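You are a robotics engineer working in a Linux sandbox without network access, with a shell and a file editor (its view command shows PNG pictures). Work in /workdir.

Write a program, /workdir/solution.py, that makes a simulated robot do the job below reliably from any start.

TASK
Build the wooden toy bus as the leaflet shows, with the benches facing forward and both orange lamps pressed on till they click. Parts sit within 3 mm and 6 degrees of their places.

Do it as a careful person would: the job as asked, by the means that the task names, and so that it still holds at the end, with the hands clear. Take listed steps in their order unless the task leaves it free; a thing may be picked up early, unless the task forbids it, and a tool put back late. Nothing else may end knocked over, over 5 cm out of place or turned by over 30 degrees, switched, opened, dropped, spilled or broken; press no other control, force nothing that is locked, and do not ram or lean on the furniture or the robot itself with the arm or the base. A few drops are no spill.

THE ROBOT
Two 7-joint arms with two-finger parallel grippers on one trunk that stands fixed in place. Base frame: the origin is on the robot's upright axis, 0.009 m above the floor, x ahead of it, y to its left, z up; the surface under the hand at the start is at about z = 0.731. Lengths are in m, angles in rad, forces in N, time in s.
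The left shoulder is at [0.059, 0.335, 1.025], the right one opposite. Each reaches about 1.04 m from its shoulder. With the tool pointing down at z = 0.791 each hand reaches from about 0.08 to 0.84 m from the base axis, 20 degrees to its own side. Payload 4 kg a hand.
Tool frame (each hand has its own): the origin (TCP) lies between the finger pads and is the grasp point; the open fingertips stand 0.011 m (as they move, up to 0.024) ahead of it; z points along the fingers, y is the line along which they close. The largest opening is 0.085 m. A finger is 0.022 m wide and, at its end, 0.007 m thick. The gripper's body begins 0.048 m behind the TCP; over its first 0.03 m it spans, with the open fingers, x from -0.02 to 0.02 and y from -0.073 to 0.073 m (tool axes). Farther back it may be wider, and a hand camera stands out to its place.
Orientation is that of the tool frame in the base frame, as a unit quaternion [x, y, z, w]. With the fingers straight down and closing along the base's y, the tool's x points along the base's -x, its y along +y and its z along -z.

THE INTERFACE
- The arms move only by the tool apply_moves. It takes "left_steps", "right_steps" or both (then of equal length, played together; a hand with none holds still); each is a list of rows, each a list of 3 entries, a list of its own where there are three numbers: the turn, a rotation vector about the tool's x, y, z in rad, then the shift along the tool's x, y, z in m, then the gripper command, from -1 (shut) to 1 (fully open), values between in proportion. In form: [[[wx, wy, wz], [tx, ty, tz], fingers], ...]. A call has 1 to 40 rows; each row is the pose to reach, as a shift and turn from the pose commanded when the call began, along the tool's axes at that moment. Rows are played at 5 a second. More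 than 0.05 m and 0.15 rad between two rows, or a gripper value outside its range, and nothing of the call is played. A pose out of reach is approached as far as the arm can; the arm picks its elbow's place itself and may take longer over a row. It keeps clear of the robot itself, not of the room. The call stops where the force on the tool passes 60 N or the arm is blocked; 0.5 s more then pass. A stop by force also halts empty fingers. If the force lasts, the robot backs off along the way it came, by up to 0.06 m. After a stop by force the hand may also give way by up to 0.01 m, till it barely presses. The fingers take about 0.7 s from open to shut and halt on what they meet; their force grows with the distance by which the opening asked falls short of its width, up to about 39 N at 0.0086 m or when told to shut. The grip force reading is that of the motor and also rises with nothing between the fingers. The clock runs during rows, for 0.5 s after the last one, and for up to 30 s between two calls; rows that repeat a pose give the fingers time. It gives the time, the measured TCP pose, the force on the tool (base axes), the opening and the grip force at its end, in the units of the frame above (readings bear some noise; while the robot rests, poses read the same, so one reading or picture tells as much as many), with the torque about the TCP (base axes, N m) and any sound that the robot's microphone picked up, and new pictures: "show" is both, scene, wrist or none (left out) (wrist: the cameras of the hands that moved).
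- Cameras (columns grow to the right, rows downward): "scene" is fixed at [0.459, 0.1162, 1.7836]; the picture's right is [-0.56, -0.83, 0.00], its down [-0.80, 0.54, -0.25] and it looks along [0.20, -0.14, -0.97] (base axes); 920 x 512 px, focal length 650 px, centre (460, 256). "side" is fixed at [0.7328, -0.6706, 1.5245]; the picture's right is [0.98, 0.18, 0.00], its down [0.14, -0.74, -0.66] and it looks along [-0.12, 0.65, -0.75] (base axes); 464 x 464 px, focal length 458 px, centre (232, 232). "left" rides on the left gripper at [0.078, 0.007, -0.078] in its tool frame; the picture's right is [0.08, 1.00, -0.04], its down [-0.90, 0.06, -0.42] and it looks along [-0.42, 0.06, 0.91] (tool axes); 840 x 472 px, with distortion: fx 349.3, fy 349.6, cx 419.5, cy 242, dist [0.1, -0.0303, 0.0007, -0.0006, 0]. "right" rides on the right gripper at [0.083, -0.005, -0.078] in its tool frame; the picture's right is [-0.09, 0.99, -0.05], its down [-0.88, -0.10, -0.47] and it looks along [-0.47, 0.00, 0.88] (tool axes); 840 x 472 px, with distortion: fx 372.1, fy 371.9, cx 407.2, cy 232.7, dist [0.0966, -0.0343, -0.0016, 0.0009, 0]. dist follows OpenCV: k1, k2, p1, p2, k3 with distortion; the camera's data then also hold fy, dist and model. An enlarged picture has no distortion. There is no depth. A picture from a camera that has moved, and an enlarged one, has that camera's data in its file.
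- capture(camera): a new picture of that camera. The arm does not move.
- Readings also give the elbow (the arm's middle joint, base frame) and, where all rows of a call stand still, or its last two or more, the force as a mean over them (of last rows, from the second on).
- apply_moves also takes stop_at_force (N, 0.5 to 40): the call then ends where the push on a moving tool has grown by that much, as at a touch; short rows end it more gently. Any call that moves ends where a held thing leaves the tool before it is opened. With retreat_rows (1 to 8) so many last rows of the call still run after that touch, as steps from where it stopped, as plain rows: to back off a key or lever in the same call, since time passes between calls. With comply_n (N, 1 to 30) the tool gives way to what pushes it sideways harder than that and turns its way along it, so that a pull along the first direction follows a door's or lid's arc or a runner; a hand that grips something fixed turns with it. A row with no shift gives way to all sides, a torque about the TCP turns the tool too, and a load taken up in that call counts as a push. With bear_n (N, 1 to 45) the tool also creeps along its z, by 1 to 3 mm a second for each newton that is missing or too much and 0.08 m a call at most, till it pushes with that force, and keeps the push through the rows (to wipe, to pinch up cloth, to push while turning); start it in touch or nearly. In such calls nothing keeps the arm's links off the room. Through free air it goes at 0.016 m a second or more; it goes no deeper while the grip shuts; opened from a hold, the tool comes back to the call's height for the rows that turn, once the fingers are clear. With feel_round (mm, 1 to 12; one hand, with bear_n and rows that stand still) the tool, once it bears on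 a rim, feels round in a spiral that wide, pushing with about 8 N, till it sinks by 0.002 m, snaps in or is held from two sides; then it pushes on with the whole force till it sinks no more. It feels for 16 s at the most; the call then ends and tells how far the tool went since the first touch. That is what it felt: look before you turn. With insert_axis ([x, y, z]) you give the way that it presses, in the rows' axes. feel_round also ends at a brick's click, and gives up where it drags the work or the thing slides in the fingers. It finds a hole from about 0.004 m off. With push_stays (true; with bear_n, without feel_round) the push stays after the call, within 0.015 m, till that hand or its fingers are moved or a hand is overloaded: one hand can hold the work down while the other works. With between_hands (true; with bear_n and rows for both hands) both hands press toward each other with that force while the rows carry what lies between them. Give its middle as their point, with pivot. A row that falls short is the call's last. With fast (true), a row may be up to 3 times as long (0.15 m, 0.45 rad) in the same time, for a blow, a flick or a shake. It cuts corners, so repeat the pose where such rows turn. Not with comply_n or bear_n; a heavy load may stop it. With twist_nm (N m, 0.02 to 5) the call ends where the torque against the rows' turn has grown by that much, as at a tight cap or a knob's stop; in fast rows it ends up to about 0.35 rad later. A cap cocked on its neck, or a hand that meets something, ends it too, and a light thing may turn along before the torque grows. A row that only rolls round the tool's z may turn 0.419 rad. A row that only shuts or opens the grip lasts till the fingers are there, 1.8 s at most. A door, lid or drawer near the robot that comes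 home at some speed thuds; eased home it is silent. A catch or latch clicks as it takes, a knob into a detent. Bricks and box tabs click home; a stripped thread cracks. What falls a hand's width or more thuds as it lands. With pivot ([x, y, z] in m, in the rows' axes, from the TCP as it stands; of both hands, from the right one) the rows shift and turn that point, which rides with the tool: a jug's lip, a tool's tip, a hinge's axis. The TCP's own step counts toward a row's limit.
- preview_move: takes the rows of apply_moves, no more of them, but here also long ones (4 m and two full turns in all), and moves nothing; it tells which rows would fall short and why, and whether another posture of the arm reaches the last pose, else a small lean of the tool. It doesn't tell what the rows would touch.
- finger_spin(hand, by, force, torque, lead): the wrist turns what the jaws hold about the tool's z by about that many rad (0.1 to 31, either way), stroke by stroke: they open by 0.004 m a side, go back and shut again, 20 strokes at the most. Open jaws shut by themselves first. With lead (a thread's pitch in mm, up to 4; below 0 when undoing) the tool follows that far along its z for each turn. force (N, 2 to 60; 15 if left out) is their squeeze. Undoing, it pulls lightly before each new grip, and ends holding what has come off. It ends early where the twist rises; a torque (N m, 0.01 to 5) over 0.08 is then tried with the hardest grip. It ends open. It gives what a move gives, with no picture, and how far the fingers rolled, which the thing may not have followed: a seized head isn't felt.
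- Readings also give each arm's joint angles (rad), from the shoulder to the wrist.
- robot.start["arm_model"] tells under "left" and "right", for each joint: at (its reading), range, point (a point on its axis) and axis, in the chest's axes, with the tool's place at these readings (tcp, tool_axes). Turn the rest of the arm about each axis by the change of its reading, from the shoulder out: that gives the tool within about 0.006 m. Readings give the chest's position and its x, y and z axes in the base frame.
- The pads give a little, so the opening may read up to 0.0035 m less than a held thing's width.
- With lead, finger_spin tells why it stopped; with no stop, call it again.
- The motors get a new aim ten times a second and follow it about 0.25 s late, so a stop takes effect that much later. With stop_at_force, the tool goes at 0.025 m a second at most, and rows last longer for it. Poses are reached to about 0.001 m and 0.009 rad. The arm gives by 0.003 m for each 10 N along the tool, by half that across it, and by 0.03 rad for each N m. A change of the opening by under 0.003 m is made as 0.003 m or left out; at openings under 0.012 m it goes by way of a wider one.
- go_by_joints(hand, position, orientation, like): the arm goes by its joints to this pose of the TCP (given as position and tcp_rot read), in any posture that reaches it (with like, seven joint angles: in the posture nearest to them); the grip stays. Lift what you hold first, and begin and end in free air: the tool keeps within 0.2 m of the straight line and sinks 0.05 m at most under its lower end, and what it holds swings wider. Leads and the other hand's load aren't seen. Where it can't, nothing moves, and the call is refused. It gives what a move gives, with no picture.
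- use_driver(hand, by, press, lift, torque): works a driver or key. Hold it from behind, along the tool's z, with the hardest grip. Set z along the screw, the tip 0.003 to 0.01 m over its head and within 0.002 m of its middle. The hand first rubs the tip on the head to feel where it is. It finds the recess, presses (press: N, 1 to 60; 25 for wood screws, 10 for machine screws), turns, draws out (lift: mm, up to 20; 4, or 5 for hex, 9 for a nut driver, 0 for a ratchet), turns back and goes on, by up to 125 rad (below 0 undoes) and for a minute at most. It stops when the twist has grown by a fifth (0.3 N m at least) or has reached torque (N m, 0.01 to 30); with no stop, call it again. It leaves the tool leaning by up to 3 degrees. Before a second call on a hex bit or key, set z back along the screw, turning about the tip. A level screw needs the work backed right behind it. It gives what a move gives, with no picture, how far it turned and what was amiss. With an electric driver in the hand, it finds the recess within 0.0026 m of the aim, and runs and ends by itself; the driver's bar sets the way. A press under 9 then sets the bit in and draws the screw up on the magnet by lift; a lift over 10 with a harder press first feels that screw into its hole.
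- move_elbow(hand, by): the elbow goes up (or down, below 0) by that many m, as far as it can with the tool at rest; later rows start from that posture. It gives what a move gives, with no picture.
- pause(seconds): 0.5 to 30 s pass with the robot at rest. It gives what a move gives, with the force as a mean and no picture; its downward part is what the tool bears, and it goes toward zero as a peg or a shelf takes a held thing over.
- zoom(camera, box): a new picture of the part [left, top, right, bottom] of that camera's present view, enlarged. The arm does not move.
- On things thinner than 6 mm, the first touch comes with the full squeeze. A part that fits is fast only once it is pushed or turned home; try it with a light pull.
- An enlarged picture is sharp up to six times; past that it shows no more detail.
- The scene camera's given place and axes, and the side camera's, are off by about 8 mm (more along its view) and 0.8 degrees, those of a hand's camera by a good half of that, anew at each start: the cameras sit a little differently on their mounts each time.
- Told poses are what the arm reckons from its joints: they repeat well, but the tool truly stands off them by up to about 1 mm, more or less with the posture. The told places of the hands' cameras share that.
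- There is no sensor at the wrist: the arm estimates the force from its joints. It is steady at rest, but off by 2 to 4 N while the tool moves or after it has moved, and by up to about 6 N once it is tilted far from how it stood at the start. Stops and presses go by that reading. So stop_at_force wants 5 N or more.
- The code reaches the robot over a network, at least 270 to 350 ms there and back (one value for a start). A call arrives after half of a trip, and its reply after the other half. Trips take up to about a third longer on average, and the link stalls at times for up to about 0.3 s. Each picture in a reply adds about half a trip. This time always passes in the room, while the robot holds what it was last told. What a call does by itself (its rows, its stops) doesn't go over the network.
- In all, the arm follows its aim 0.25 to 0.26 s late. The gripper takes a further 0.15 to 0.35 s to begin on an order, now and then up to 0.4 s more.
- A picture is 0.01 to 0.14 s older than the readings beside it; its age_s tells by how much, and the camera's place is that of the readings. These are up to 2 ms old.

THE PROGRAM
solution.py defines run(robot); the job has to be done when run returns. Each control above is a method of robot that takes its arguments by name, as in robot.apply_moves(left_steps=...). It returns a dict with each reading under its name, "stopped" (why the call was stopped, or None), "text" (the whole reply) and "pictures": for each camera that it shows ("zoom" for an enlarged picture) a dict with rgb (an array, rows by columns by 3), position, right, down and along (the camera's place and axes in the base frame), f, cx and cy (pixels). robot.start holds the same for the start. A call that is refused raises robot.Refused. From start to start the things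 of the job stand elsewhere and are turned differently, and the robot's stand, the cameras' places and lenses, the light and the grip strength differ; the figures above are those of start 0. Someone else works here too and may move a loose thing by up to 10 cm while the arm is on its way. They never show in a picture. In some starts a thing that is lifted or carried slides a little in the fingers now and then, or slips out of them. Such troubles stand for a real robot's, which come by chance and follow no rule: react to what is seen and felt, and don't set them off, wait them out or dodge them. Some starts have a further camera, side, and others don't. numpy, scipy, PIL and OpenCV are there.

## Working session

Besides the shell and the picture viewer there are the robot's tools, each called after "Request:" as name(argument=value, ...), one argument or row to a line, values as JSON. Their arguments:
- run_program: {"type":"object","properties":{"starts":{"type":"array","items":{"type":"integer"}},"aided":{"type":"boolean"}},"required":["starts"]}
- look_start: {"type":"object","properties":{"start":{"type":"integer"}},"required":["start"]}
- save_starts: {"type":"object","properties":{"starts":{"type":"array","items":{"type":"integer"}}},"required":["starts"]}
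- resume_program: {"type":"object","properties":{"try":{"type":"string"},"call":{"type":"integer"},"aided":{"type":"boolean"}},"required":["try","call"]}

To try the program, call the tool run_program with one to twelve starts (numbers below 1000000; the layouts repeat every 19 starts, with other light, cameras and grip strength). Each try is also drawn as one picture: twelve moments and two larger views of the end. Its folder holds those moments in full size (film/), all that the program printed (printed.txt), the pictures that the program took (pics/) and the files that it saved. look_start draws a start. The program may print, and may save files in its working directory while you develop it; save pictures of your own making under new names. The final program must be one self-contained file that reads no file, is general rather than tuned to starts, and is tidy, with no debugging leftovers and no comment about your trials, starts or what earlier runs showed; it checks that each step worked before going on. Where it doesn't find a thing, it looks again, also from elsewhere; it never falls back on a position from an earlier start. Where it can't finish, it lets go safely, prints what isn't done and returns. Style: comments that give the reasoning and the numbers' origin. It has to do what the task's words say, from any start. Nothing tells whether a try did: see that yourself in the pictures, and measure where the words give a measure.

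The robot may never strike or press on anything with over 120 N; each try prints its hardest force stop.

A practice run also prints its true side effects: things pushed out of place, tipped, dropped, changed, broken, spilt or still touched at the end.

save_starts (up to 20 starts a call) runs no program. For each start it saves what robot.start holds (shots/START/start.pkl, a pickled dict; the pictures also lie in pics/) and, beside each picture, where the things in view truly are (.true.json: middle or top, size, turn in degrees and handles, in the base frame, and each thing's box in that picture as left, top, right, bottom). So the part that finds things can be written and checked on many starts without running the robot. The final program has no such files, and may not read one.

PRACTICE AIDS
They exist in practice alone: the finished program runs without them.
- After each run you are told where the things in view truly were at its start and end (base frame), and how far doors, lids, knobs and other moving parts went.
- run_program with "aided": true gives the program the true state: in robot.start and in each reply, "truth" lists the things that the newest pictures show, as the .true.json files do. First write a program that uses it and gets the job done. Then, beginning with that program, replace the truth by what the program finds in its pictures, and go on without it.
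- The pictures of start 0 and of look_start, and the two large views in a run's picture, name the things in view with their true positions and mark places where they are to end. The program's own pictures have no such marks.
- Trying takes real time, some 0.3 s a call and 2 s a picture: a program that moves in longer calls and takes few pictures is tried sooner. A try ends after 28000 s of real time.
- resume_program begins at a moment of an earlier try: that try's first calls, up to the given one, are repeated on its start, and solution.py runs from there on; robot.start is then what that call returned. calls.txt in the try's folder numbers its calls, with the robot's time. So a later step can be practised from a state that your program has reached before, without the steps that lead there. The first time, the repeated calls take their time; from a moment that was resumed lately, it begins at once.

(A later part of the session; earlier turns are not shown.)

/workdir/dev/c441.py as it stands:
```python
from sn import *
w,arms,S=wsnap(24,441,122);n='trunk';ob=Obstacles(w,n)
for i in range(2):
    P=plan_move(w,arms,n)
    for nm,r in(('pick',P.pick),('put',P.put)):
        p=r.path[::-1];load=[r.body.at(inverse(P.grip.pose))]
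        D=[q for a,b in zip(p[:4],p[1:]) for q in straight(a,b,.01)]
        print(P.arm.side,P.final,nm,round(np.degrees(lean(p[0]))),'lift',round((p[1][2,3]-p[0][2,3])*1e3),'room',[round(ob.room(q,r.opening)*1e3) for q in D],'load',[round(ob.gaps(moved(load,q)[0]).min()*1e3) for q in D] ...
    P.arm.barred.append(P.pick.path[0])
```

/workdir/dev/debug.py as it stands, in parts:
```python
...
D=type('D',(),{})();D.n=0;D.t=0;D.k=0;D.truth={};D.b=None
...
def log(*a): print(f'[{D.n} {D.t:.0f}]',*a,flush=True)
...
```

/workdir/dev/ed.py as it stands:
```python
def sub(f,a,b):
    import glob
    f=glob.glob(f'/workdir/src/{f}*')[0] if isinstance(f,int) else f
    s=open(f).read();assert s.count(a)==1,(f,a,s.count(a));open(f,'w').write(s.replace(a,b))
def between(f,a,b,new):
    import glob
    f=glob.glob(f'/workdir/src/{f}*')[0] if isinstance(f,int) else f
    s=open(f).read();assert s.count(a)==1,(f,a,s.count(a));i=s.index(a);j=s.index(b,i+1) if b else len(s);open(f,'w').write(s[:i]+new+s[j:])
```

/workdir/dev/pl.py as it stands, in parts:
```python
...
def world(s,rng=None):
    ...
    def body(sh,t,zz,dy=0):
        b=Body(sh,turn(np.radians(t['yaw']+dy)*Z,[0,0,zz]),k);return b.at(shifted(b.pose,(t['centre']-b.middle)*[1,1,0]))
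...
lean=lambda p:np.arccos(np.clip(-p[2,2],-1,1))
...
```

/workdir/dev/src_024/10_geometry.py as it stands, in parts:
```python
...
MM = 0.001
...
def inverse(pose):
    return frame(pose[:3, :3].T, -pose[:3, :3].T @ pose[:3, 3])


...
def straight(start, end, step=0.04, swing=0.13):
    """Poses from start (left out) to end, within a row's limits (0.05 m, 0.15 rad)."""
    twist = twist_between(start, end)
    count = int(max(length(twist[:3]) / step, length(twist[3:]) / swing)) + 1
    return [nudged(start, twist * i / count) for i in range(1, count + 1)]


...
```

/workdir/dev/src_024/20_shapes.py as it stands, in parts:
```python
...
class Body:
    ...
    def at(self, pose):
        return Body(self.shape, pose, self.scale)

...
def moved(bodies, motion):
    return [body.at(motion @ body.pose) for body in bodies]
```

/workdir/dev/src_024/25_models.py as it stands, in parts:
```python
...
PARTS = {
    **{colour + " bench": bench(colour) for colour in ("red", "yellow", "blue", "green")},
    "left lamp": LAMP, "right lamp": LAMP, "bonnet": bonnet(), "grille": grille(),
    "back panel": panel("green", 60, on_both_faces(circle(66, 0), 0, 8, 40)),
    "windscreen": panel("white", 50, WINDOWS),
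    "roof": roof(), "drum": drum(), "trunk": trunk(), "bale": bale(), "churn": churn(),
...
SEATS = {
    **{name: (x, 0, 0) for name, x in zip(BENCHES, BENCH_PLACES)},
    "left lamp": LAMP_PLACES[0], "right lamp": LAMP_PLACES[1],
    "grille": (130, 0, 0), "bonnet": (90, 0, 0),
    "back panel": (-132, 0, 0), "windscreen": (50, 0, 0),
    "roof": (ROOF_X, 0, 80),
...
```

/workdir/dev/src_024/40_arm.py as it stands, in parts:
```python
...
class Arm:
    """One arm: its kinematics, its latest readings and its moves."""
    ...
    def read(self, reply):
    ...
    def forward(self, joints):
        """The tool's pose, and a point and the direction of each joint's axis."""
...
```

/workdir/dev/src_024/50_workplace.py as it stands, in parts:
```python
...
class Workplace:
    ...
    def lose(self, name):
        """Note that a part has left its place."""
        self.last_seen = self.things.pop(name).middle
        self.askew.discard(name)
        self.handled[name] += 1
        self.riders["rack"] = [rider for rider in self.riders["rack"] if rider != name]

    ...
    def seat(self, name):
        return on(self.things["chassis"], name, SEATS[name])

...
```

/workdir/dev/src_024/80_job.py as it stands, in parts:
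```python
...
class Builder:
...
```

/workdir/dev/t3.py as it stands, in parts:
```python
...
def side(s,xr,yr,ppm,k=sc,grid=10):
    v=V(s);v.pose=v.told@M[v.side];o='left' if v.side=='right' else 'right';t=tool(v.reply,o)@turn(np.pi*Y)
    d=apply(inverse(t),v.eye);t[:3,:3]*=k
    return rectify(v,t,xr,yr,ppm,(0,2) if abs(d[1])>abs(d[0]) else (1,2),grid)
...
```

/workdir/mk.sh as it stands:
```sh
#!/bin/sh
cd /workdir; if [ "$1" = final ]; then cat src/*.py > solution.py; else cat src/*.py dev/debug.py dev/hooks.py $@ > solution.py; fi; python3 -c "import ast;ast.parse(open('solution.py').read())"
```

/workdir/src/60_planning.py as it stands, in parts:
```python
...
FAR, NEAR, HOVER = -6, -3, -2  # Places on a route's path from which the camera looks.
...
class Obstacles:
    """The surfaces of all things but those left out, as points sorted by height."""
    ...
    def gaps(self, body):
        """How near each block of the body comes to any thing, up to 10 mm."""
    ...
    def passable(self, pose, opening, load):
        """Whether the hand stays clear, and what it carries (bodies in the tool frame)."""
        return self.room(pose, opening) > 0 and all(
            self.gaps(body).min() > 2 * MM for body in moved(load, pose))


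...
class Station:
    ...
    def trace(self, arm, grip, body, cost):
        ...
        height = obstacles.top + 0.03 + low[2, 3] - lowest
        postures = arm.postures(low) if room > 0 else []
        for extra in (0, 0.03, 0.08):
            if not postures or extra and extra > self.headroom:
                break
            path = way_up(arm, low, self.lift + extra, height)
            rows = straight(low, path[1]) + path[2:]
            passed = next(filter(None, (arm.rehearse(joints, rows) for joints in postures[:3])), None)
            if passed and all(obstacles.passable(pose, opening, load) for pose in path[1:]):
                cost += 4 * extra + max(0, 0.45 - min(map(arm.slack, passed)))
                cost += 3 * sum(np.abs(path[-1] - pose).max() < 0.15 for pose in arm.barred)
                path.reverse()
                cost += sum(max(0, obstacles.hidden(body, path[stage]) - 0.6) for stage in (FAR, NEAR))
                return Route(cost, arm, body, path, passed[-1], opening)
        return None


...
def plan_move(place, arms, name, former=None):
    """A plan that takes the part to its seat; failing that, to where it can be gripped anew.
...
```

```bash
cd /workdir && cat > dev/pq.py <<'E'
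# whole job through the planner, with relays followed; prints tight spots
from pl import *
for s in map(int,sys.argv[1:]):
    w,arms=world(s);out=[];t0=time.time()
    for n in SEATS:
        c='';ob=Obstacles(w,n)
        for i in range(5 if n in w.things else 0):
            P=plan_move(w,arms,n)
            if not P or not P.put: c+='X';break
            c+=P.arm.side[0]
            for nm,r in(('k',P.pick),('p',P.put)):
                p=r.path[::-1];load=[r.body.at(inverse(P.grip.pose))];L=[straight(a,b,.005) for a,b in zip(p[:6],p[1:])]
                room=min(ob.room(q,r.opening) for l in L for q in l);gap=min(ob.gaps(moved(load,q)[0]).min() for l in L[1:] for q in l)
                ex=p[1][2,3]-p[0][2,3]-(PARTS[n].depth+.008 if nm=='p' and P.final else .02)
                if room<0 or gap<.003 or ex>.02: c+=f'({nm}{np.degrees(lean(p[0])):.0f}'+(f' r{room*1e3:.0f}' if room<0 else '')+(f' g{gap*1e3:.0f}' if gap<.003 else '')+(f' +{ex*1e3:.0f}' if ex>.02 else '')+')'
            if P.final: break
            w.lose(n);w.things[n]=P.put.body
        if len(c)>1 or 'X' in c: out.append(f'{n[:6]} {c}')
        w.things[n]=w.seat(n)
    print(s,f'{time.time()-t0:.0f}s',' | '.join(out),flush=True)
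E
(timeout 280 python3 dev/pq.py 0 1 2 3 4 5 6 7 8 > /tmp/a.txt &  timeout 280 python3 dev/pq.py 9 10 11 12 13 14 15 16 17 18 > /tmp/b.txt; wait); cat /tmp/a.txt /tmp/b.txt
python3 - <<'E'
exec(open('dev/ed.py').read())
sub(60,'''            self.gaps(body).min() > 2 * MM for body in moved(load, pose))
''','''            self.gaps(body).min() > 3.5 * MM for body in moved(load, pose))

    def open_way(self, path, opening, load):
        """Whether a way up is passable all along; over its first stretch the load is still in its place.

        It is tried every 7 mm, so that not even the edge of a board can lie between two steps.
        """
        lift, *rest = (straight(start, end, 7 * MM) for start, end in zip(path[:-FAR], path[1:]))
        return (all(self.passable(pose, opening, load) for pose in itertools.chain(path[1:], *rest))
                and all(self.room(pose, opening) > -0.5 * MM for pose in lift))
''')
sub(60,'if passed and all(obstacles.passable(pose, opening, load) for pose in path[1:]):','if passed and obstacles.open_way(path, opening, load):')
E
echo AFTER; (timeout 280 python3 dev/pq.py 0 1 2 3 4 5 6 7 8 > /tmp/a.txt &  timeout 280 python3 dev/pq.py 9 10 11 12 13 14 15 16 17 18 > /tmp/b.txt; wait); cat /tmp/a.txt /tmp/b.txt
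```

```text
0 35s roof rl
1 41s blue b lr | right  rr(k30 +30) | trunk lr
2 36s red be rl | left l rr
3 35s left l rr
4 44s left l rr | right  rl | trunk lr
5 38s left l rl | trunk r(k0 r-4 +30)
6 34s 
9 32s right  rr
10 36s left l r(k37 r-4 +30)r
11 34s left l rr
12 35s red be lr | left l rr
13 29s left l rr
14 38s right  rr | trunk r(k15 +30)l | sign l(k15 r-2 +30)
15 37s right  rr | grille l(k60 r-3 +30)
16 31s 
AFTER
0 33s roof rl
1 39s blue b lr | right  rr(k30 +30) | trunk lr
2 36s red be rl | left l rr | roof r(k8 +30)
3 43s left l rr
4 64s left l rr | right  rl | trunk lr
5 50s left l rl
9 32s right  rr
10 47s left l rr
11 35s left l rr
12 39s red be lr | left l rr
13 33s left l rr
14 51s right  rr | trunk r(k15 +30)l
```

```bash
cd /workdir && (timeout 500 python3 dev/pq.py 6 7 8 > /tmp/a.txt; timeout 200 python3 dev/c441.py >> /tmp/a.txt) &  cd /workdir; timeout 550 python3 dev/pq.py 15 16 17 18 > /tmp/b.txt; wait; cat /tmp/a.txt /tmp/b.txt
cat > dev/audit.py <<'E'
# logs every move on which the modelled hand or load comes too near a known thing
D.part=None
_mount=Builder.mount
def amount(b,n): D.part=n;return _mount(b,n)
Builder.mount=amount
def audit(arm,poses,who):
    P=D.b.place
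    if 'leaflet' not in P.things or not poses: return
    ob=Obstacles(P,D.part);poses=[p for p in poses if p[2,3]<P.table+.36]
    if not poses: return
    r=min(ob.room(p,o) for p in poses for o in ({arm.width} if arm.load else {arm.width,arm.opening} if abs(arm.width-arm.opening)>.004 else {arm.width}))
    g=min([ob.gaps(b).min() for p in poses for b in moved(arm.load,p)],default=1)
    if -1<r<-1.5*MM or g<(-2.5*MM if who in('feel_in','wipe','set_opening','rise') else 1*MM): log('TIGHT',D.part,who,f'hand {r*1e3:.1f} load {g*1e3:.1f}')
_play=Arm.play
def aplay(arm,path,**k):
    f=sys._getframe(1)
    while f.f_code.co_name in('go','w'): f=f.f_back
    audit(arm,[q for a,b in zip([arm.aim,*path],path) for q in straight(a,b,.008)],f.f_code.co_name);return _play(arm,path,**k)
Arm.play=aplay
_swing=Arm.swing
def aswing(arm,pose,joints):
    audit(arm,[arm.forward(q)[0] for q in np.linspace(arm.joints,joints,40)],'swing');return _swing(arm,pose,joints)
Arm.swing=aswing
E
./mk.sh dev/audit.py
```

```text
6 47s 
7 43s right  rl
8 46s right  rr | bonnet r(k0 +30)
left True pick 30 lift 20 room [6, 6, 4, 4, 4, 4, 4, 6, 6, 6, 6, 6] load [10, 10, 10, 10, 10, 10, 10, 10, 10, 10, 10, 10]
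left True put 30 lift 18 room [6, 6, 6, 6, 6, 6, 6, 6, 6, 6, 6, 6] load [-1, 8, 8, 3, 10, 10, 10, 10, 10, 10, 10, 10]
left True pick 45 lift 20 room [6, 6, 6, 6, 6, 6, 6, 6, 6, 6, 6, 6, 6, 6, 6] load [10, 10, 10, 10, 10, 10, 10, 10, 10, 10, 10, 10, 10, 10, 10]
left True put 45 lift 48 room [6, 6, 6, 6, 6, 6, 6, 6, 6, 6, 6, 6, 6, 6, 6, 6] load [-1, 9, 10, 10, 10, 10, 10, 10, 10, 10, 10, 10, 10, 10, 10, 10]
15 50s right  rr
16 38s 
17 41s 
18 34s 
```

Request:
run_program(
  starts=[441,456,457,458,463,464,448,451,453,454,461,471],
  aided=false,
)

```text
start 441: the program ran to its end; ended at 1055 s after 443 calls; force stops 0; side effects: none; picture: runs/025_start441/film.png
truly, at the start (base frame, m): toy bus chassis middle [0.618, -0.077, 0.783], turned -84.0 degrees; green toy bench middle [0.516, 0.186, 0.768], turned -150.0 degrees; red toy bench middle [0.728, 0.403, 0.768], turned -173.0 degrees; blue toy bench middle [0.575, -0.387, 0.768], turned 60.0 degrees; yellow toy bench middle [0.493, 0.315, 0.768], turned -44.0 degrees; blue toy bonnet middle [0.775, 0.102, 0.763], turned -172.0 degrees; green back panel middle [0.665, 0.285, 0.805], turned 171.0 degrees; white windscreen frame middle [0.658, 0.244, 0.805], turned 171.0 degrees; orange toy ladder middle [0.651, 0.203, 0.808], turned 171.0 degrees; silver toy grille middle [0.645, 0.161, 0.779], turned 171.0 degrees; red roof sign middle [0.638, 0.12, 0.774], turned 171.0 degrees; yellow toy roof middle [0.81, -0.127, 0.757], turned -88.0 degrees; red toy drum middle [0.71, -0.244, 0.762], turned 151.0 degrees; brown toy trunk middle [0.514, -0.075, 0.762], turned 92.0 degrees; toy coffee bale middle [0.542, -0.282, 0.765], turned 63.0 degrees; silver toy churn middle [0.8,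 -0.345, 0.768], turned -14.0 degrees
truly, at the end (base frame, m): toy bus chassis middle [0.618, -0.079, 0.783], turned -84.0 degrees; green toy bench middle [0.608, 0.022, 0.812], turned -84.0 degrees; red toy bench middle [0.612, -0.017, 0.812], turned -84.0 degrees; blue toy bench middle [0.616, -0.056, 0.812], turned -84.0 degrees; yellow toy bench middle [0.62, -0.096, 0.812], turned -84.0 degrees; blue toy bonnet middle [0.628, -0.168, 0.807], turned 96.0 degrees; green back panel middle [0.604, 0.052, 0.829], turned -174.0 degrees; white windscreen frame middle [0.624, -0.128, 0.829], turned -174.0 degrees; orange toy ladder middle [0.603, 0.072, 0.839], turned -174.0 degrees; silver toy grille middle [0.632, -0.208, 0.803], turned -174.0 degrees; red roof sign middle [0.626, -0.146, 0.886], turned -174.0 degrees; yellow toy roof middle [0.614, -0.037, 0.881], turned -84.0 degrees; red toy drum middle [0.608, 0.025, 0.894], turned 156.0 degrees; brown toy trunk middle [0.612, -0.015, 0.894], turned 97.0 degrees; toy coffee bale middle [0.616, -0.054, 0.897], turned 96.0 degrees; silver toy churn middle [0.621, -0.096, 0.9], turned 36.0 degrees
[440 1047] MOUNTED sign wall 1365 cpu 170

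start 456: the program ran to its end; ended at 1139 s after 462 calls; force stops 0; side effects: none; picture: runs/025_start456/film.png
truly, at the start (base frame, m): toy bus chassis middle [0.621, 0.018, 0.767], turned -103.0 degrees; green toy bench middle [0.499, 0.016, 0.753], turned -17.0 degrees; red toy bench middle [0.641, 0.339, 0.753], turned -149.0 degrees; blue toy bench middle [0.557, 0.248, 0.753], turned -33.0 degrees; yellow toy bench middle [0.632, 0.266, 0.753], turned -155.0 degrees; blue toy bonnet middle [0.929, 0.211, 0.748], turned 135.0 degrees; green back panel middle [0.769, 0.332, 0.787], turned 174.0 degrees; white windscreen frame middle [0.765, 0.292, 0.787], turned 174.0 degrees; orange toy ladder middle [0.76, 0.253, 0.79], turned 174.0 degrees; silver toy grille middle [0.756, 0.213, 0.763], turned 174.0 degrees; red roof sign middle [0.752, 0.173, 0.758], turned 174.0 degrees; yellow toy roof middle [0.784, -0.012, 0.742], turned 59.0 degrees; red toy drum middle [0.592, -0.22, 0.747], turned -81.0 degrees; brown toy trunk middle [0.497, -0.15, 0.747], turned -171.0 degrees; toy coffee bale middle [0.527, -0.408, 0.749], turned 21.0 degrees; silver toy churn middle [0.432, -0.233, 0.752], turned -2.0 degrees
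truly, at the end (base frame, m): toy bus chassis middle [0.621, 0.016, 0.767], turned -103.0 degrees; green toy bench middle [0.643, 0.11, 0.794], turned -103.0 degrees; red toy bench middle [0.635, 0.073, 0.794], turned -104.0 degrees; blue toy bench middle [0.626, 0.036, 0.794], turned -103.0 degrees; yellow toy bench middle [0.617, -0.001, 0.794], turned -104.0 degrees; blue toy bonnet middle [0.601, -0.067, 0.79], turned 76.0 degrees; green back panel middle [0.65, 0.138, 0.81], turned 167.0 degrees; white windscreen frame middle [0.61, -0.03, 0.81], turned 167.0 degrees; orange toy ladder middle [0.654, 0.156, 0.82], turned 166.0 degrees; silver toy grille middle [0.593, -0.104, 0.785], turned 166.0 degrees; red roof sign middle [0.607, -0.046, 0.865], turned 167.0 degrees; yellow toy roof middle [0.63, 0.054, 0.86], turned -103.0 degrees; red toy drum middle [0.644, 0.113, 0.872], turned -79.0 degrees; brown toy trunk middle [0.635, 0.076, 0.872], turned -103.0 degrees; toy coffee bale middle [0.627, 0.038, 0.875], turned 77.0 degrees; silver toy churn middle [0.617, 0.0, 0.877], turned -5.0 degrees
Looking again: the green bench is not where it was.
[459 1130] MOUNTED sign wall 1482 cpu 208

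start 457: the program ran to its end; ended at 1274 s after 541 calls; force stops 0; side effects: none; picture: runs/025_start457/film.png
truly, at the start (base frame, m): toy bus chassis middle [0.633, -0.116, 0.781], turned -98.0 degrees; green toy bench middle [0.568, 0.255, 0.767], turned -114.0 degrees; red toy bench middle [0.496, -0.193, 0.767], turned 179.0 degrees; blue toy bench middle [0.883, 0.259, 0.767], turned 136.0 degrees; yellow toy bench middle [0.743, -0.357, 0.767], turned 94.0 degrees; blue toy bonnet middle [0.483, -0.364, 0.762], turned -60.0 degrees; green back panel middle [0.672, 0.244, 0.801], turned -178.0 degrees; white windscreen frame middle [0.674, 0.204, 0.801], turned -178.0 degrees; orange toy ladder middle [0.675, 0.164, 0.804], turned -178.0 degrees; silver toy grille middle [0.676, 0.124, 0.776], turned -178.0 degrees; red roof sign middle [0.678, 0.084, 0.772], turned 2.0 degrees; yellow toy roof middle [0.789, -0.123, 0.756], turned -80.0 degrees; red toy drum middle [0.648, -0.441, 0.761], turned -11.0 degrees; brown toy trunk middle [0.776, 0.041, 0.761], turned -123.0 degrees; toy coffee bale middle [0.587, -0.302, 0.763], turned -128.0 degrees; silver toy churn middle [0.551, -0.559, 0.766], turned 116.0 degrees
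truly, at the end (base frame, m): toy bus chassis middle [0.632, -0.118, 0.781], turned -98.0 degrees; green toy bench middle [0.645, -0.022, 0.808], turned -97.0 degrees; red toy bench middle [0.64, -0.06, 0.808], turned -98.0 degrees; blue toy bench middle [0.635, -0.098, 0.808], turned -98.0 degrees; yellow toy bench middle [0.63, -0.136, 0.808], turned -98.0 degrees; blue toy bonnet middle [0.621, -0.203, 0.804], turned -97.0 degrees; green back panel middle [0.649, 0.006, 0.824], turned 172.0 degrees; white windscreen frame middle [0.626, -0.166, 0.824], turned 173.0 degrees; orange toy ladder middle [0.651, 0.024, 0.834], turned 172.0 degrees; silver toy grille middle [0.616, -0.241, 0.799], turned 173.0 degrees; red roof sign middle [0.624, -0.183, 0.879], turned -7.0 degrees; yellow toy roof middle [0.638, -0.08, 0.874], turned -97.0 degrees; red toy drum middle [0.646, -0.02, 0.887], turned -5.0 degrees; brown toy trunk middle [0.641, -0.058, 0.887], turned 83.0 degrees; toy coffee bale middle [0.635, -0.095, 0.889], turned -97.0 degrees; silver toy churn middle [0.63, -0.135, 0.892], turned 159.0 degrees
Looking again: the right arm was stopped (stopped in row 7 (right hand): the held thing left the tool; the com
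Looking again: the right arm was stopped (None).
Looking again: the right arm was stopped (stopped in row 7 (right hand): the held thing left the tool; the com
Looking again: the right arm was stopped (stopped in row 8 (right hand): the held thing left the tool; the com
[537 1266] MOUNTED sign wall 1637 cpu 225

start 458: the program ran to its end; ended at 1033 s after 430 calls; force stops 0; side effects: none; picture: runs/025_start458/film.png
truly, at the start (base frame, m): toy bus chassis middle [0.619, -0.008, 0.771], turned -97.0 degrees; green toy bench middle [0.551, 0.29, 0.756], turned -75.0 degrees; red toy bench middle [0.714, 0.022, 0.756], turned 156.0 degrees; blue toy bench middle [0.774, 0.262, 0.756], turned -172.0 degrees; yellow toy bench middle [0.789, 0.379, 0.756], turned -2.0 degrees; blue toy bonnet middle [0.72, 0.456, 0.751], turned 161.0 degrees; green back panel middle [0.661, 0.392, 0.792], turned -179.0 degrees; white windscreen frame middle [0.662, 0.351, 0.792], turned -179.0 degrees; orange toy ladder middle [0.663, 0.31, 0.795], turned -179.0 degrees; silver toy grille middle [0.664, 0.268, 0.767], turned -179.0 degrees; red roof sign middle [0.665, 0.227, 0.762], turned -179.0 degrees; yellow toy roof middle [0.749, -0.203, 0.745], turned 101.0 degrees; red toy drum middle [0.701, -0.435, 0.75], turned -149.0 degrees; brown toy trunk middle [0.475, -0.181, 0.75], turned 22.0 degrees; toy coffee bale middle [0.459, -0.362, 0.753], turned -91.0 degrees; silver toy churn middle [0.556, -0.329, 0.756], turned 88.0 degrees
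truly, at the end (base frame, m): toy bus chassis middle [0.619, -0.012, 0.771], turned -97.0 degrees; green toy bench middle [0.631, 0.087, 0.799], turned -97.0 degrees; red toy bench middle [0.626, 0.048, 0.799], turned -96.0 degrees; blue toy bench middle [0.621, 0.009, 0.799], turned -97.0 degrees; yellow toy bench middle [0.617, -0.03, 0.799], turned -96.0 degrees; blue toy bonnet middle [0.609, -0.1, 0.795], turned 84.0 degrees; green back panel middle [0.634, 0.117, 0.816], turned 173.0 degrees; white windscreen frame middle [0.613, -0.061, 0.816], turned 173.0 degrees; orange toy ladder middle [0.636, 0.136, 0.825], turned -7.0 degrees; silver toy grille middle [0.604, -0.139, 0.79], turned -7.0 degrees; red roof sign middle [0.612, -0.078, 0.872], turned 173.0 degrees; yellow toy roof middle [0.624, 0.028, 0.867], turned -97.0 degrees; red toy drum middle [0.631, 0.09, 0.88], turned -161.0 degrees; brown toy trunk middle [0.627, 0.051, 0.88], turned 84.0 degrees; toy coffee bale middle [0.622, 0.012, 0.882], turned -96.0 degrees; silver toy churn middle [0.617, -0.029, 0.885], turned 82.0 degrees
[425 1023] MOUNTED sign wall 1340 cpu 161

start 463: the program ran to its end; ended at 1015 s after 437 calls; force stops 0; side effects: none; picture: runs/025_start463/film.png
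truly, at the start (base frame, m): toy bus chassis middle [0.596, -0.074, 0.787], turned -87.0 degrees; green toy bench middle [0.537, 0.148, 0.772], turned -33.0 degrees; red toy bench middle [0.473, 0.28, 0.772], turned -4.0 degrees; blue toy bench middle [0.523, -0.273, 0.772], turned 99.0 degrees; yellow toy bench middle [0.778, 0.184, 0.772], turned 96.0 degrees; blue toy bonnet middle [0.595, 0.381, 0.767], turned 40.0 degrees; green back panel middle [0.668, 0.312, 0.809], turned 170.0 degrees; white windscreen frame middle [0.66, 0.271, 0.809], turned 170.0 degrees; orange toy ladder middle [0.653, 0.23, 0.812], turned 170.0 degrees; silver toy grille middle [0.645, 0.188, 0.783], turned 170.0 degrees; red roof sign middle [0.638, 0.147, 0.778], turned 170.0 degrees; yellow toy roof middle [0.759, -0.166, 0.761], turned -90.0 degrees; red toy drum middle [0.655, -0.252, 0.766], turned 114.0 degrees; brown toy trunk middle [0.669, -0.425, 0.766], turned 23.0 degrees; toy coffee bale middle [0.676, -0.524, 0.769], turned 146.0 degrees; silver toy churn middle [0.516, -0.082, 0.772], turned 33.0 degrees
truly, at the end (base frame, m): toy bus chassis middle [0.596, -0.074, 0.787], turned -87.0 degrees; green toy bench middle [0.59, 0.028, 0.816], turned -87.0 degrees; red toy bench middle [0.592, -0.012, 0.816], turned -87.0 degrees; blue toy bench middle [0.594, -0.052, 0.816], turned -86.0 degrees; yellow toy bench middle [0.597, -0.092, 0.816], turned -87.0 degrees; blue toy bonnet middle [0.601, -0.164, 0.811], turned 93.0 degrees; green back panel middle [0.588, 0.057, 0.833], turned -177.0 degrees; white windscreen frame middle [0.598, -0.124, 0.833], turned -177.0 degrees; orange toy ladder middle [0.588, 0.076, 0.843], turned -177.0 degrees; silver toy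 grille middle [0.603, -0.204, 0.807], turned -177.0 degrees; red roof sign middle [0.6, -0.142, 0.89], turned -177.0 degrees; yellow toy roof middle [0.594, -0.034, 0.885], turned -87.0 degrees; red toy drum middle [0.591, 0.029, 0.898], turned 118.0 degrees; brown toy trunk middle [0.593, -0.011, 0.898], turned 93.0 degrees; toy coffee bale middle [0.595, -0.05, 0.901], turned 93.0 degrees; silver toy churn middle [0.597, -0.092, 0.904], turned 134.0 degrees
Looking again: the green bench is not where it was.
[433 1000] MOUNTED sign wall 1327 cpu 184

start 464: the program ran to its end; ended at 1119 s after 454 calls; force stops 0; side effects: none; picture: runs/025_start464/film.png
truly, at the start (base frame, m): toy bus chassis middle [0.569, 0.003, 0.772], turned -90.0 degrees; green toy bench middle [0.792, 0.292, 0.757], turned 83.0 degrees; red toy bench middle [0.486, -0.332, 0.757], turned -119.0 degrees; blue toy bench middle [0.463, 0.265, 0.757], turned -75.0 degrees; yellow toy bench middle [0.482, -0.047, 0.757], turned -10.0 degrees; blue toy bonnet middle [0.479, 0.131, 0.752], turned -87.0 degrees; green back panel middle [0.646, 0.427, 0.793], turned 171.0 degrees; white windscreen frame middle [0.639, 0.386, 0.793], turned 171.0 degrees; orange toy ladder middle [0.632, 0.345, 0.796], turned 171.0 degrees; silver toy grille middle [0.625, 0.304, 0.767], turned 171.0 degrees; red roof sign middle [0.619, 0.263, 0.763], turned 171.0 degrees; yellow toy roof middle [0.709, -0.023, 0.746], turned -84.0 degrees; red toy drum middle [0.61, -0.368, 0.751], turned 26.0 degrees; brown toy trunk middle [0.505, -0.25, 0.751], turned -84.0 degrees; toy coffee bale middle [0.592, -0.209, 0.754], turned -173.0 degrees; silver toy churn middle [0.782,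 -0.286, 0.757], turned -62.0 degrees
truly, at the end (base frame, m): toy bus chassis middle [0.569, 0.0, 0.772], turned -90.0 degrees; green toy bench middle [0.569, 0.101, 0.801], turned -90.0 degrees; red toy bench middle [0.569, 0.061, 0.801], turned -90.0 degrees; blue toy bench middle [0.569, 0.022, 0.801], turned -90.0 degrees; yellow toy bench middle [0.569, -0.018, 0.801], turned -90.0 degrees; blue toy bonnet middle [0.569, -0.089, 0.796], turned -90.0 degrees; green back panel middle [0.57, 0.13, 0.817], turned 180.0 degrees; white windscreen frame middle [0.569, -0.049, 0.817], turned 180.0 degrees; orange toy ladder middle [0.57, 0.15, 0.827], turned 180.0 degrees; silver toy grille middle [0.569, -0.129, 0.791], turned 180.0 degrees; red roof sign middle [0.569, -0.067, 0.874], turned -180.0 degrees; yellow toy roof middle [0.57, 0.041, 0.869], turned -90.0 degrees; red toy drum middle [0.57, 0.103, 0.882], turned 21.0 degrees; brown toy trunk middle [0.57, 0.063, 0.882], turned -90.0 degrees; toy coffee bale middle [0.569, 0.024, 0.884], turned -90.0 degrees; silver toy churn middle [0.569, -0.018, 0.887], turned 12.0 degrees
Looking again: the left arm was stopped (stopped in row 7 (left hand): the held thing left the tool; the comma
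[450 1110] MOUNTED sign wall 1503 cpu 197

start 448: the program ran to its end; ended at 1127 s after 494 calls; force stops 0; side effects: none; picture: runs/025_start448/film.png
truly, at the start (base frame, m): toy bus chassis middle [0.593, 0.059, 0.771], turned -80.0 degrees; green toy bench middle [0.559, -0.262, 0.758], turned -84.0 degrees; red toy bench middle [0.435, 0.369, 0.758], turned 114.0 degrees; blue toy bench middle [0.479, 0.24, 0.758], turned 124.0 degrees; yellow toy bench middle [0.478, 0.14, 0.758], turned -142.0 degrees; blue toy bonnet middle [0.842, 0.369, 0.753], turned -39.0 degrees; green back panel middle [0.578, 0.444, 0.791], turned -162.0 degrees; white windscreen frame middle [0.59, 0.407, 0.791], turned -162.0 degrees; orange toy ladder middle [0.602, 0.37, 0.794], turned -162.0 degrees; silver toy grille middle [0.614, 0.333, 0.767], turned -162.0 degrees; red roof sign middle [0.626, 0.296, 0.763], turned -162.0 degrees; yellow toy roof middle [0.746, 0.044, 0.747], turned -83.0 degrees; red toy drum middle [0.773, -0.269, 0.752], turned -169.0 degrees; brown toy trunk middle [0.605, -0.121, 0.752], turned 90.0 degrees; toy coffee bale middle [0.478, -0.024, 0.754], turned -99.0 degrees; silver toy churn middle [0.814, -0.156, 0.757], turned -102.0 degrees
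truly, at the end (base frame, m): toy bus chassis middle [0.593, 0.061, 0.771], turned -80.0 degrees; green toy bench middle [0.577, 0.153, 0.798], turned -80.0 degrees; red toy bench middle [0.583, 0.117, 0.798], turned -80.0 degrees; blue toy bench middle [0.589, 0.08, 0.798], turned -80.0 degrees; yellow toy bench middle [0.596, 0.044, 0.798], turned -81.0 degrees; blue toy bonnet middle [0.606, -0.022, 0.794], turned -80.0 degrees; green back panel middle [0.572, 0.181, 0.814], turned -170.0 degrees; white windscreen frame middle [0.6, 0.015, 0.814], turned -170.0 degrees; orange toy ladder middle [0.569, 0.198, 0.823], turned 10.0 degrees; silver toy grille middle [0.613, -0.058, 0.79], turned -170.0 degrees; red roof sign middle [0.603, -0.002, 0.867], turned -170.0 degrees; yellow toy roof middle [0.586, 0.097, 0.862], turned -80.0 degrees; red toy drum middle [0.576, 0.155, 0.874], turned -168.0 degrees; brown toy trunk middle [0.583, 0.119, 0.874], turned 100.0 degrees; toy coffee bale middle [0.588, 0.082, 0.876], turned -80.0 degrees; silver toy churn middle [0.595, 0.043, 0.879], turned -40.0 degrees
Looking again: the fingers did not close on the roof as they should.
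Looking again: the left arm was stopped (stopped in row 6 (left hand): the held thing left the tool; the comma
[491 1118] MOUNTED sign wall 1481 cpu 192

start 451: the program ran to its end; ended at 1015 s after 438 calls; force stops 0; side effects: none; picture: runs/025_start451/film.png
truly, at the start (base frame, m): toy bus chassis middle [0.594, 0.127, 0.771], turned -83.0 degrees; green toy bench middle [0.757, 0.302, 0.756], turned -85.0 degrees; red toy bench middle [0.458, 0.585, 0.756], turned -60.0 degrees; blue toy bench middle [0.462, 0.068, 0.756], turned -142.0 degrees; yellow toy bench middle [0.696, 0.581, 0.756], turned -147.0 degrees; blue toy bonnet middle [0.486, -0.23, 0.752], turned 92.0 degrees; green back panel middle [0.523, 0.481, 0.791], turned -152.0 degrees; white windscreen frame middle [0.542, 0.446, 0.791], turned -152.0 degrees; orange toy ladder middle [0.561, 0.411, 0.794], turned -152.0 degrees; silver toy grille middle [0.579, 0.375, 0.766], turned -152.0 degrees; red roof sign middle [0.598, 0.34, 0.762], turned -152.0 degrees; yellow toy roof middle [0.736, 0.147, 0.746], turned -78.0 degrees; red toy drum middle [0.553, -0.079, 0.751], turned -177.0 degrees; brown toy trunk middle [0.52, 0.011, 0.751], turned 87.0 degrees; toy coffee bale middle [0.467, -0.091, 0.753], turned 155.0 degrees; silver toy churn middle [0.696, -0.104, 0.756], turned -140.0 degrees
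truly, at the end (base frame, m): toy bus chassis middle [0.593, 0.136, 0.771], turned -83.0 degrees; green toy bench middle [0.582, 0.232, 0.798], turned -83.0 degrees; red toy bench middle [0.586, 0.195, 0.798], turned -84.0 degrees; blue toy bench middle [0.591, 0.157, 0.798], turned -83.0 degrees; yellow toy bench middle [0.595, 0.119, 0.798], turned -83.0 degrees; blue toy bonnet middle [0.604, 0.051, 0.794], turned 97.0 degrees; green back panel middle [0.579, 0.261, 0.814], turned -173.0 degrees; white windscreen frame middle [0.599, 0.089, 0.814], turned -173.0 degrees; orange toy ladder middle [0.577, 0.28, 0.824], turned 7.0 degrees; silver toy grille middle [0.608, 0.013, 0.789], turned -173.0 degrees; red roof sign middle [0.602, 0.072, 0.869], turned -173.0 degrees; yellow toy roof middle [0.589, 0.175, 0.864], turned -83.0 degrees; red toy drum middle [0.582, 0.235, 0.876], turned -174.0 degrees; brown toy trunk middle [0.587, 0.197, 0.876], turned 97.0 degrees; toy coffee bale middle [0.592, 0.159, 0.879], turned 97.0 degrees; silver toy churn middle [0.596, 0.12, 0.882], turned -167.0 degrees
Looking again: the left arm was stopped (stopped in row 8 (left hand): the held thing left the tool; the comma
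[435 1007] MOUNTED sign wall 1410 cpu 221

start 453: the program ran to its end; ended at 1285 s after 551 calls; force stops 0; side effects: none; picture: runs/025_start453/film.png
truly, at the start (base frame, m): toy bus chassis middle [0.543, -0.121, 0.769], turned -104.0 degrees; green toy bench middle [0.515, -0.394, 0.755], turned -136.0 degrees; red toy bench middle [0.508, 0.276, 0.755], turned -145.0 degrees; blue toy bench middle [0.629, 0.352, 0.755], turned -169.0 degrees; yellow toy bench middle [0.463, -0.008, 0.755], turned -45.0 degrees; blue toy bonnet middle [0.565, 0.169, 0.75], turned -107.0 degrees; green back panel middle [0.71, 0.249, 0.789], turned 157.0 degrees; white windscreen frame middle [0.695, 0.213, 0.789], turned 157.0 degrees; orange toy ladder middle [0.679, 0.177, 0.792], turned 157.0 degrees; silver toy grille middle [0.664, 0.142, 0.765], turned 157.0 degrees; red roof sign middle [0.649, 0.106, 0.76], turned 157.0 degrees; yellow toy roof middle [0.751, -0.023, 0.745], turned -105.0 degrees; red toy drum middle [0.452, -0.485, 0.749], turned 162.0 degrees; brown toy trunk middle [0.689, -0.178, 0.749], turned -176.0 degrees; toy coffee bale middle [0.391, -0.421, 0.752], turned -158.0 degrees; silver toy churn middle [0.411, -0.115, 0.754], turned 123.0 degrees
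truly, at the end (base frame, m): toy bus chassis middle [0.542, -0.126, 0.769], turned -104.0 degrees; green toy bench middle [0.564, -0.033, 0.796], turned -104.0 degrees; red toy bench middle [0.556, -0.07, 0.796], turned -104.0 degrees; blue toy bench middle [0.547, -0.106, 0.796], turned -104.0 degrees; yellow toy bench middle [0.538, -0.142, 0.796], turned -104.0 degrees; blue toy bonnet middle [0.522, -0.207, 0.791], turned 77.0 degrees; green back panel middle [0.571, -0.007, 0.811], turned 166.0 degrees; white windscreen frame middle [0.531, -0.171, 0.811], turned 166.0 degrees; orange toy ladder middle [0.576, 0.01, 0.82], turned 166.0 degrees; silver toy grille middle [0.514, -0.243, 0.787], turned 166.0 degrees; red roof sign middle [0.528, -0.187, 0.865], turned 167.0 degrees; yellow toy roof middle [0.551, -0.089, 0.86], turned -104.0 degrees; red toy drum middle [0.565, -0.032, 0.872], turned 164.0 degrees; brown toy trunk middle [0.556, -0.068, 0.872], turned 76.0 degrees; toy coffee bale middle [0.548, -0.104, 0.874], turned -104.0 degrees; silver toy churn middle [0.539, -0.142, 0.877], turned 117.0 degrees
Looking again: things have shifted since the move was planned.
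Looking again: the right arm was stopped (stopped in row 8 (right hand): the held thing left the tool; the com
Looking again: things have shifted since the move was planned.
Looking again: the left arm was stopped (stopped in row 8 (left hand): the held thing left the tool; the comma
[548 1275] MOUNTED sign wall 1687 cpu 237

start 454: the program ran to its end; ended at 1160 s after 466 calls; force stops 0; side effects: none; picture: runs/025_start454/film.png
truly, at the start (base frame, m): toy bus chassis middle [0.581, 0.058, 0.776], turned -96.0 degrees; green toy bench middle [0.794, 0.38, 0.762], turned -174.0 degrees; red toy bench middle [0.604, 0.524, 0.762], turned -150.0 degrees; blue toy bench middle [0.822, -0.157, 0.762], turned -74.0 degrees; yellow toy bench middle [0.789, 0.263, 0.762], turned 0.0 degrees; blue toy bonnet middle [0.723, -0.117, 0.758], turned -43.0 degrees; green back panel middle [0.653, 0.421, 0.797], turned -179.0 degrees; white windscreen frame middle [0.653, 0.382, 0.797], turned -179.0 degrees; orange toy ladder middle [0.653, 0.342, 0.8], turned -179.0 degrees; silver toy grille middle [0.654, 0.302, 0.772], turned -179.0 degrees; red roof sign middle [0.654, 0.263, 0.768], turned -179.0 degrees; yellow toy roof middle [0.726, 0.064, 0.752], turned -91.0 degrees; red toy drum middle [0.544, 0.276, 0.757], turned 3.0 degrees; brown toy trunk middle [0.715, -0.263, 0.757], turned 27.0 degrees; toy coffee bale middle [0.557, -0.166, 0.759], turned 100.0 degrees; silver toy churn middle [0.471, 0.05, 0.762], turned -71.0 degrees
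truly, at the end (base frame, m): toy bus chassis middle [0.582, 0.069, 0.776], turned -96.0 degrees; green toy bench middle [0.592, 0.165, 0.804], turned -96.0 degrees; red toy bench middle [0.588, 0.127, 0.804], turned -96.0 degrees; blue toy bench middle [0.585, 0.09, 0.804], turned -96.0 degrees; yellow toy bench middle [0.581, 0.052, 0.804], turned -96.0 degrees; blue toy bonnet middle [0.574, -0.016, 0.799], turned -96.0 degrees; green back panel middle [0.595, 0.193, 0.819], turned 174.0 degrees; white windscreen frame middle [0.578, 0.022, 0.819], turned 174.0 degrees; orange toy ladder middle [0.597, 0.21, 0.829], turned 174.0 degrees; silver toy grille middle [0.57, -0.053, 0.795], turned 174.0 degrees; red roof sign middle [0.576, 0.005, 0.874], turned -6.0 degrees; yellow toy roof middle [0.587, 0.108, 0.869], turned -96.0 degrees; red toy drum middle [0.594, 0.167, 0.881], turned 5.0 degrees; brown toy trunk middle [0.589, 0.129, 0.881], turned 84.0 degrees; toy coffee bale middle [0.585, 0.091, 0.884], turned 84.0 degrees; silver toy churn middle [0.581, 0.052, 0.886], turned -53.0 degrees
Looking again: the green bench is not where it was.
[463 1151] MOUNTED sign wall 1480 cpu 184

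start 461: the program ran to its end; ended at 1011 s after 439 calls; force stops 0; side effects: none; picture: runs/025_start461/film.png
truly, at the start (base frame, m): toy bus chassis middle [0.551, -0.078, 0.776], turned -103.0 degrees; green toy bench middle [0.531, 0.167, 0.762], turned -75.0 degrees; red toy bench middle [0.478, 0.07, 0.762], turned -36.0 degrees; blue toy bench middle [0.646, -0.364, 0.762], turned 93.0 degrees; yellow toy bench middle [0.782, 0.118, 0.762], turned -136.0 degrees; blue toy bonnet middle [0.608, 0.332, 0.757], turned -85.0 degrees; green back panel middle [0.668, 0.255, 0.796], turned 173.0 degrees; white windscreen frame middle [0.664, 0.216, 0.796], turned 173.0 degrees; orange toy ladder middle [0.659, 0.176, 0.799], turned 173.0 degrees; silver toy grille middle [0.654, 0.137, 0.772], turned 173.0 degrees; red roof sign middle [0.65, 0.097, 0.767], turned 173.0 degrees; yellow toy roof middle [0.7, -0.134, 0.751], turned 89.0 degrees; red toy drum middle [0.523, -0.373, 0.756], turned 176.0 degrees; brown toy trunk middle [0.439, -0.035, 0.756], turned 62.0 degrees; toy coffee bale middle [0.423, -0.166, 0.758], turned 28.0 degrees; silver toy churn middle [0.412, -0.262, 0.761], turned -33.0 degrees
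truly, at the end (base frame, m): toy bus chassis middle [0.551, -0.076, 0.776], turned -103.0 degrees; green toy bench middle [0.573, 0.017, 0.803], turned -103.0 degrees; red toy bench middle [0.565, -0.019, 0.803], turned -103.0 degrees; blue toy bench middle [0.556, -0.056, 0.803], turned -103.0 degrees; yellow toy bench middle [0.547, -0.093, 0.803], turned -103.0 degrees; blue toy bonnet middle [0.532, -0.159, 0.799], turned -103.0 degrees; green back panel middle [0.58, 0.045, 0.819], turned 167.0 degrees; white windscreen frame middle [0.541, -0.122, 0.819], turned 167.0 degrees; orange toy ladder middle [0.585, 0.063, 0.828], turned 167.0 degrees; silver toy grille middle [0.523, -0.196, 0.794], turned 167.0 degrees; red roof sign middle [0.537, -0.139, 0.873], turned -13.0 degrees; yellow toy roof middle [0.561, -0.038, 0.869], turned -103.0 degrees; red toy drum middle [0.575, 0.02, 0.881], turned 170.0 degrees; brown toy trunk middle [0.566, -0.017, 0.881], turned 77.0 degrees; toy coffee bale middle [0.558, -0.054, 0.883], turned 77.0 degrees; silver toy churn middle [0.548, -0.092, 0.886], turned -25.0 degrees
[434 1002] MOUNTED sign wall 1364 cpu 179

start 471: the program ran to its end; ended at 1141 s after 455 calls; force stops 0; side effects: none; picture: runs/025_start471/film.png
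truly, at the start (base frame, m): toy bus chassis middle [0.569, -0.092, 0.785], turned -89.0 degrees; green toy bench middle [0.47, -0.376, 0.77], turned 35.0 degrees; red toy bench middle [0.457, 0.035, 0.77], turned -33.0 degrees; blue toy bench middle [0.587, 0.196, 0.77], turned 158.0 degrees; yellow toy bench middle [0.612, 0.368, 0.77], turned -107.0 degrees; blue toy bonnet middle [0.475, 0.288, 0.765], turned 31.0 degrees; green back panel middle [0.711, 0.262, 0.806], turned -174.0 degrees; white windscreen frame middle [0.715, 0.221, 0.806], turned -174.0 degrees; orange toy ladder middle [0.72, 0.18, 0.809], turned -174.0 degrees; silver toy grille middle [0.724, 0.139, 0.78], turned -174.0 degrees; red roof sign middle [0.729, 0.099, 0.776], turned -174.0 degrees; yellow toy roof middle [0.726, -0.144, 0.759], turned -70.0 degrees; red toy drum middle [0.585, -0.265, 0.764], turned 166.0 degrees; brown toy trunk middle [0.436, -0.162, 0.764], turned 167.0 degrees; toy coffee bale middle [0.781, -0.441, 0.767], turned -65.0 degrees; silver toy churn middle [0.694, -0.335, 0.769], turned -50.0 degrees
truly, at the end (base frame, m): toy bus chassis middle [0.569, -0.095, 0.785], turned -89.0 degrees; green toy bench middle [0.567, 0.005, 0.813], turned -89.0 degrees; red toy bench middle [0.568, -0.035, 0.813], turned -89.0 degrees; blue toy bench middle [0.569, -0.074, 0.813], turned -89.0 degrees; yellow toy bench middle [0.57, -0.113, 0.813], turned -89.0 degrees; blue toy bonnet middle [0.571, -0.183, 0.808], turned 91.0 degrees; green back panel middle [0.567, 0.034, 0.829], turned -179.0 degrees; white windscreen frame middle [0.571, -0.144, 0.829], turned -179.0 degrees; orange toy ladder middle [0.567, 0.053, 0.839], turned -179.0 degrees; silver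 toy grille middle [0.572, -0.222, 0.804], turned 1.0 degrees; red roof sign middle [0.572, -0.161, 0.885], turned -179.0 degrees; yellow toy roof middle [0.569, -0.055, 0.88], turned -89.0 degrees; red toy drum middle [0.568, 0.007, 0.893], turned 168.0 degrees; brown toy trunk middle [0.569, -0.032, 0.893], turned 91.0 degrees; toy coffee bale middle [0.57, -0.071, 0.896], turned 91.0 degrees; silver toy churn middle [0.57, -0.113, 0.898], turned -51.0 degrees
Looking again: the yellow bench is not where it was.
[452 1131] MOUNTED sign wall 1520 cpu 218
```

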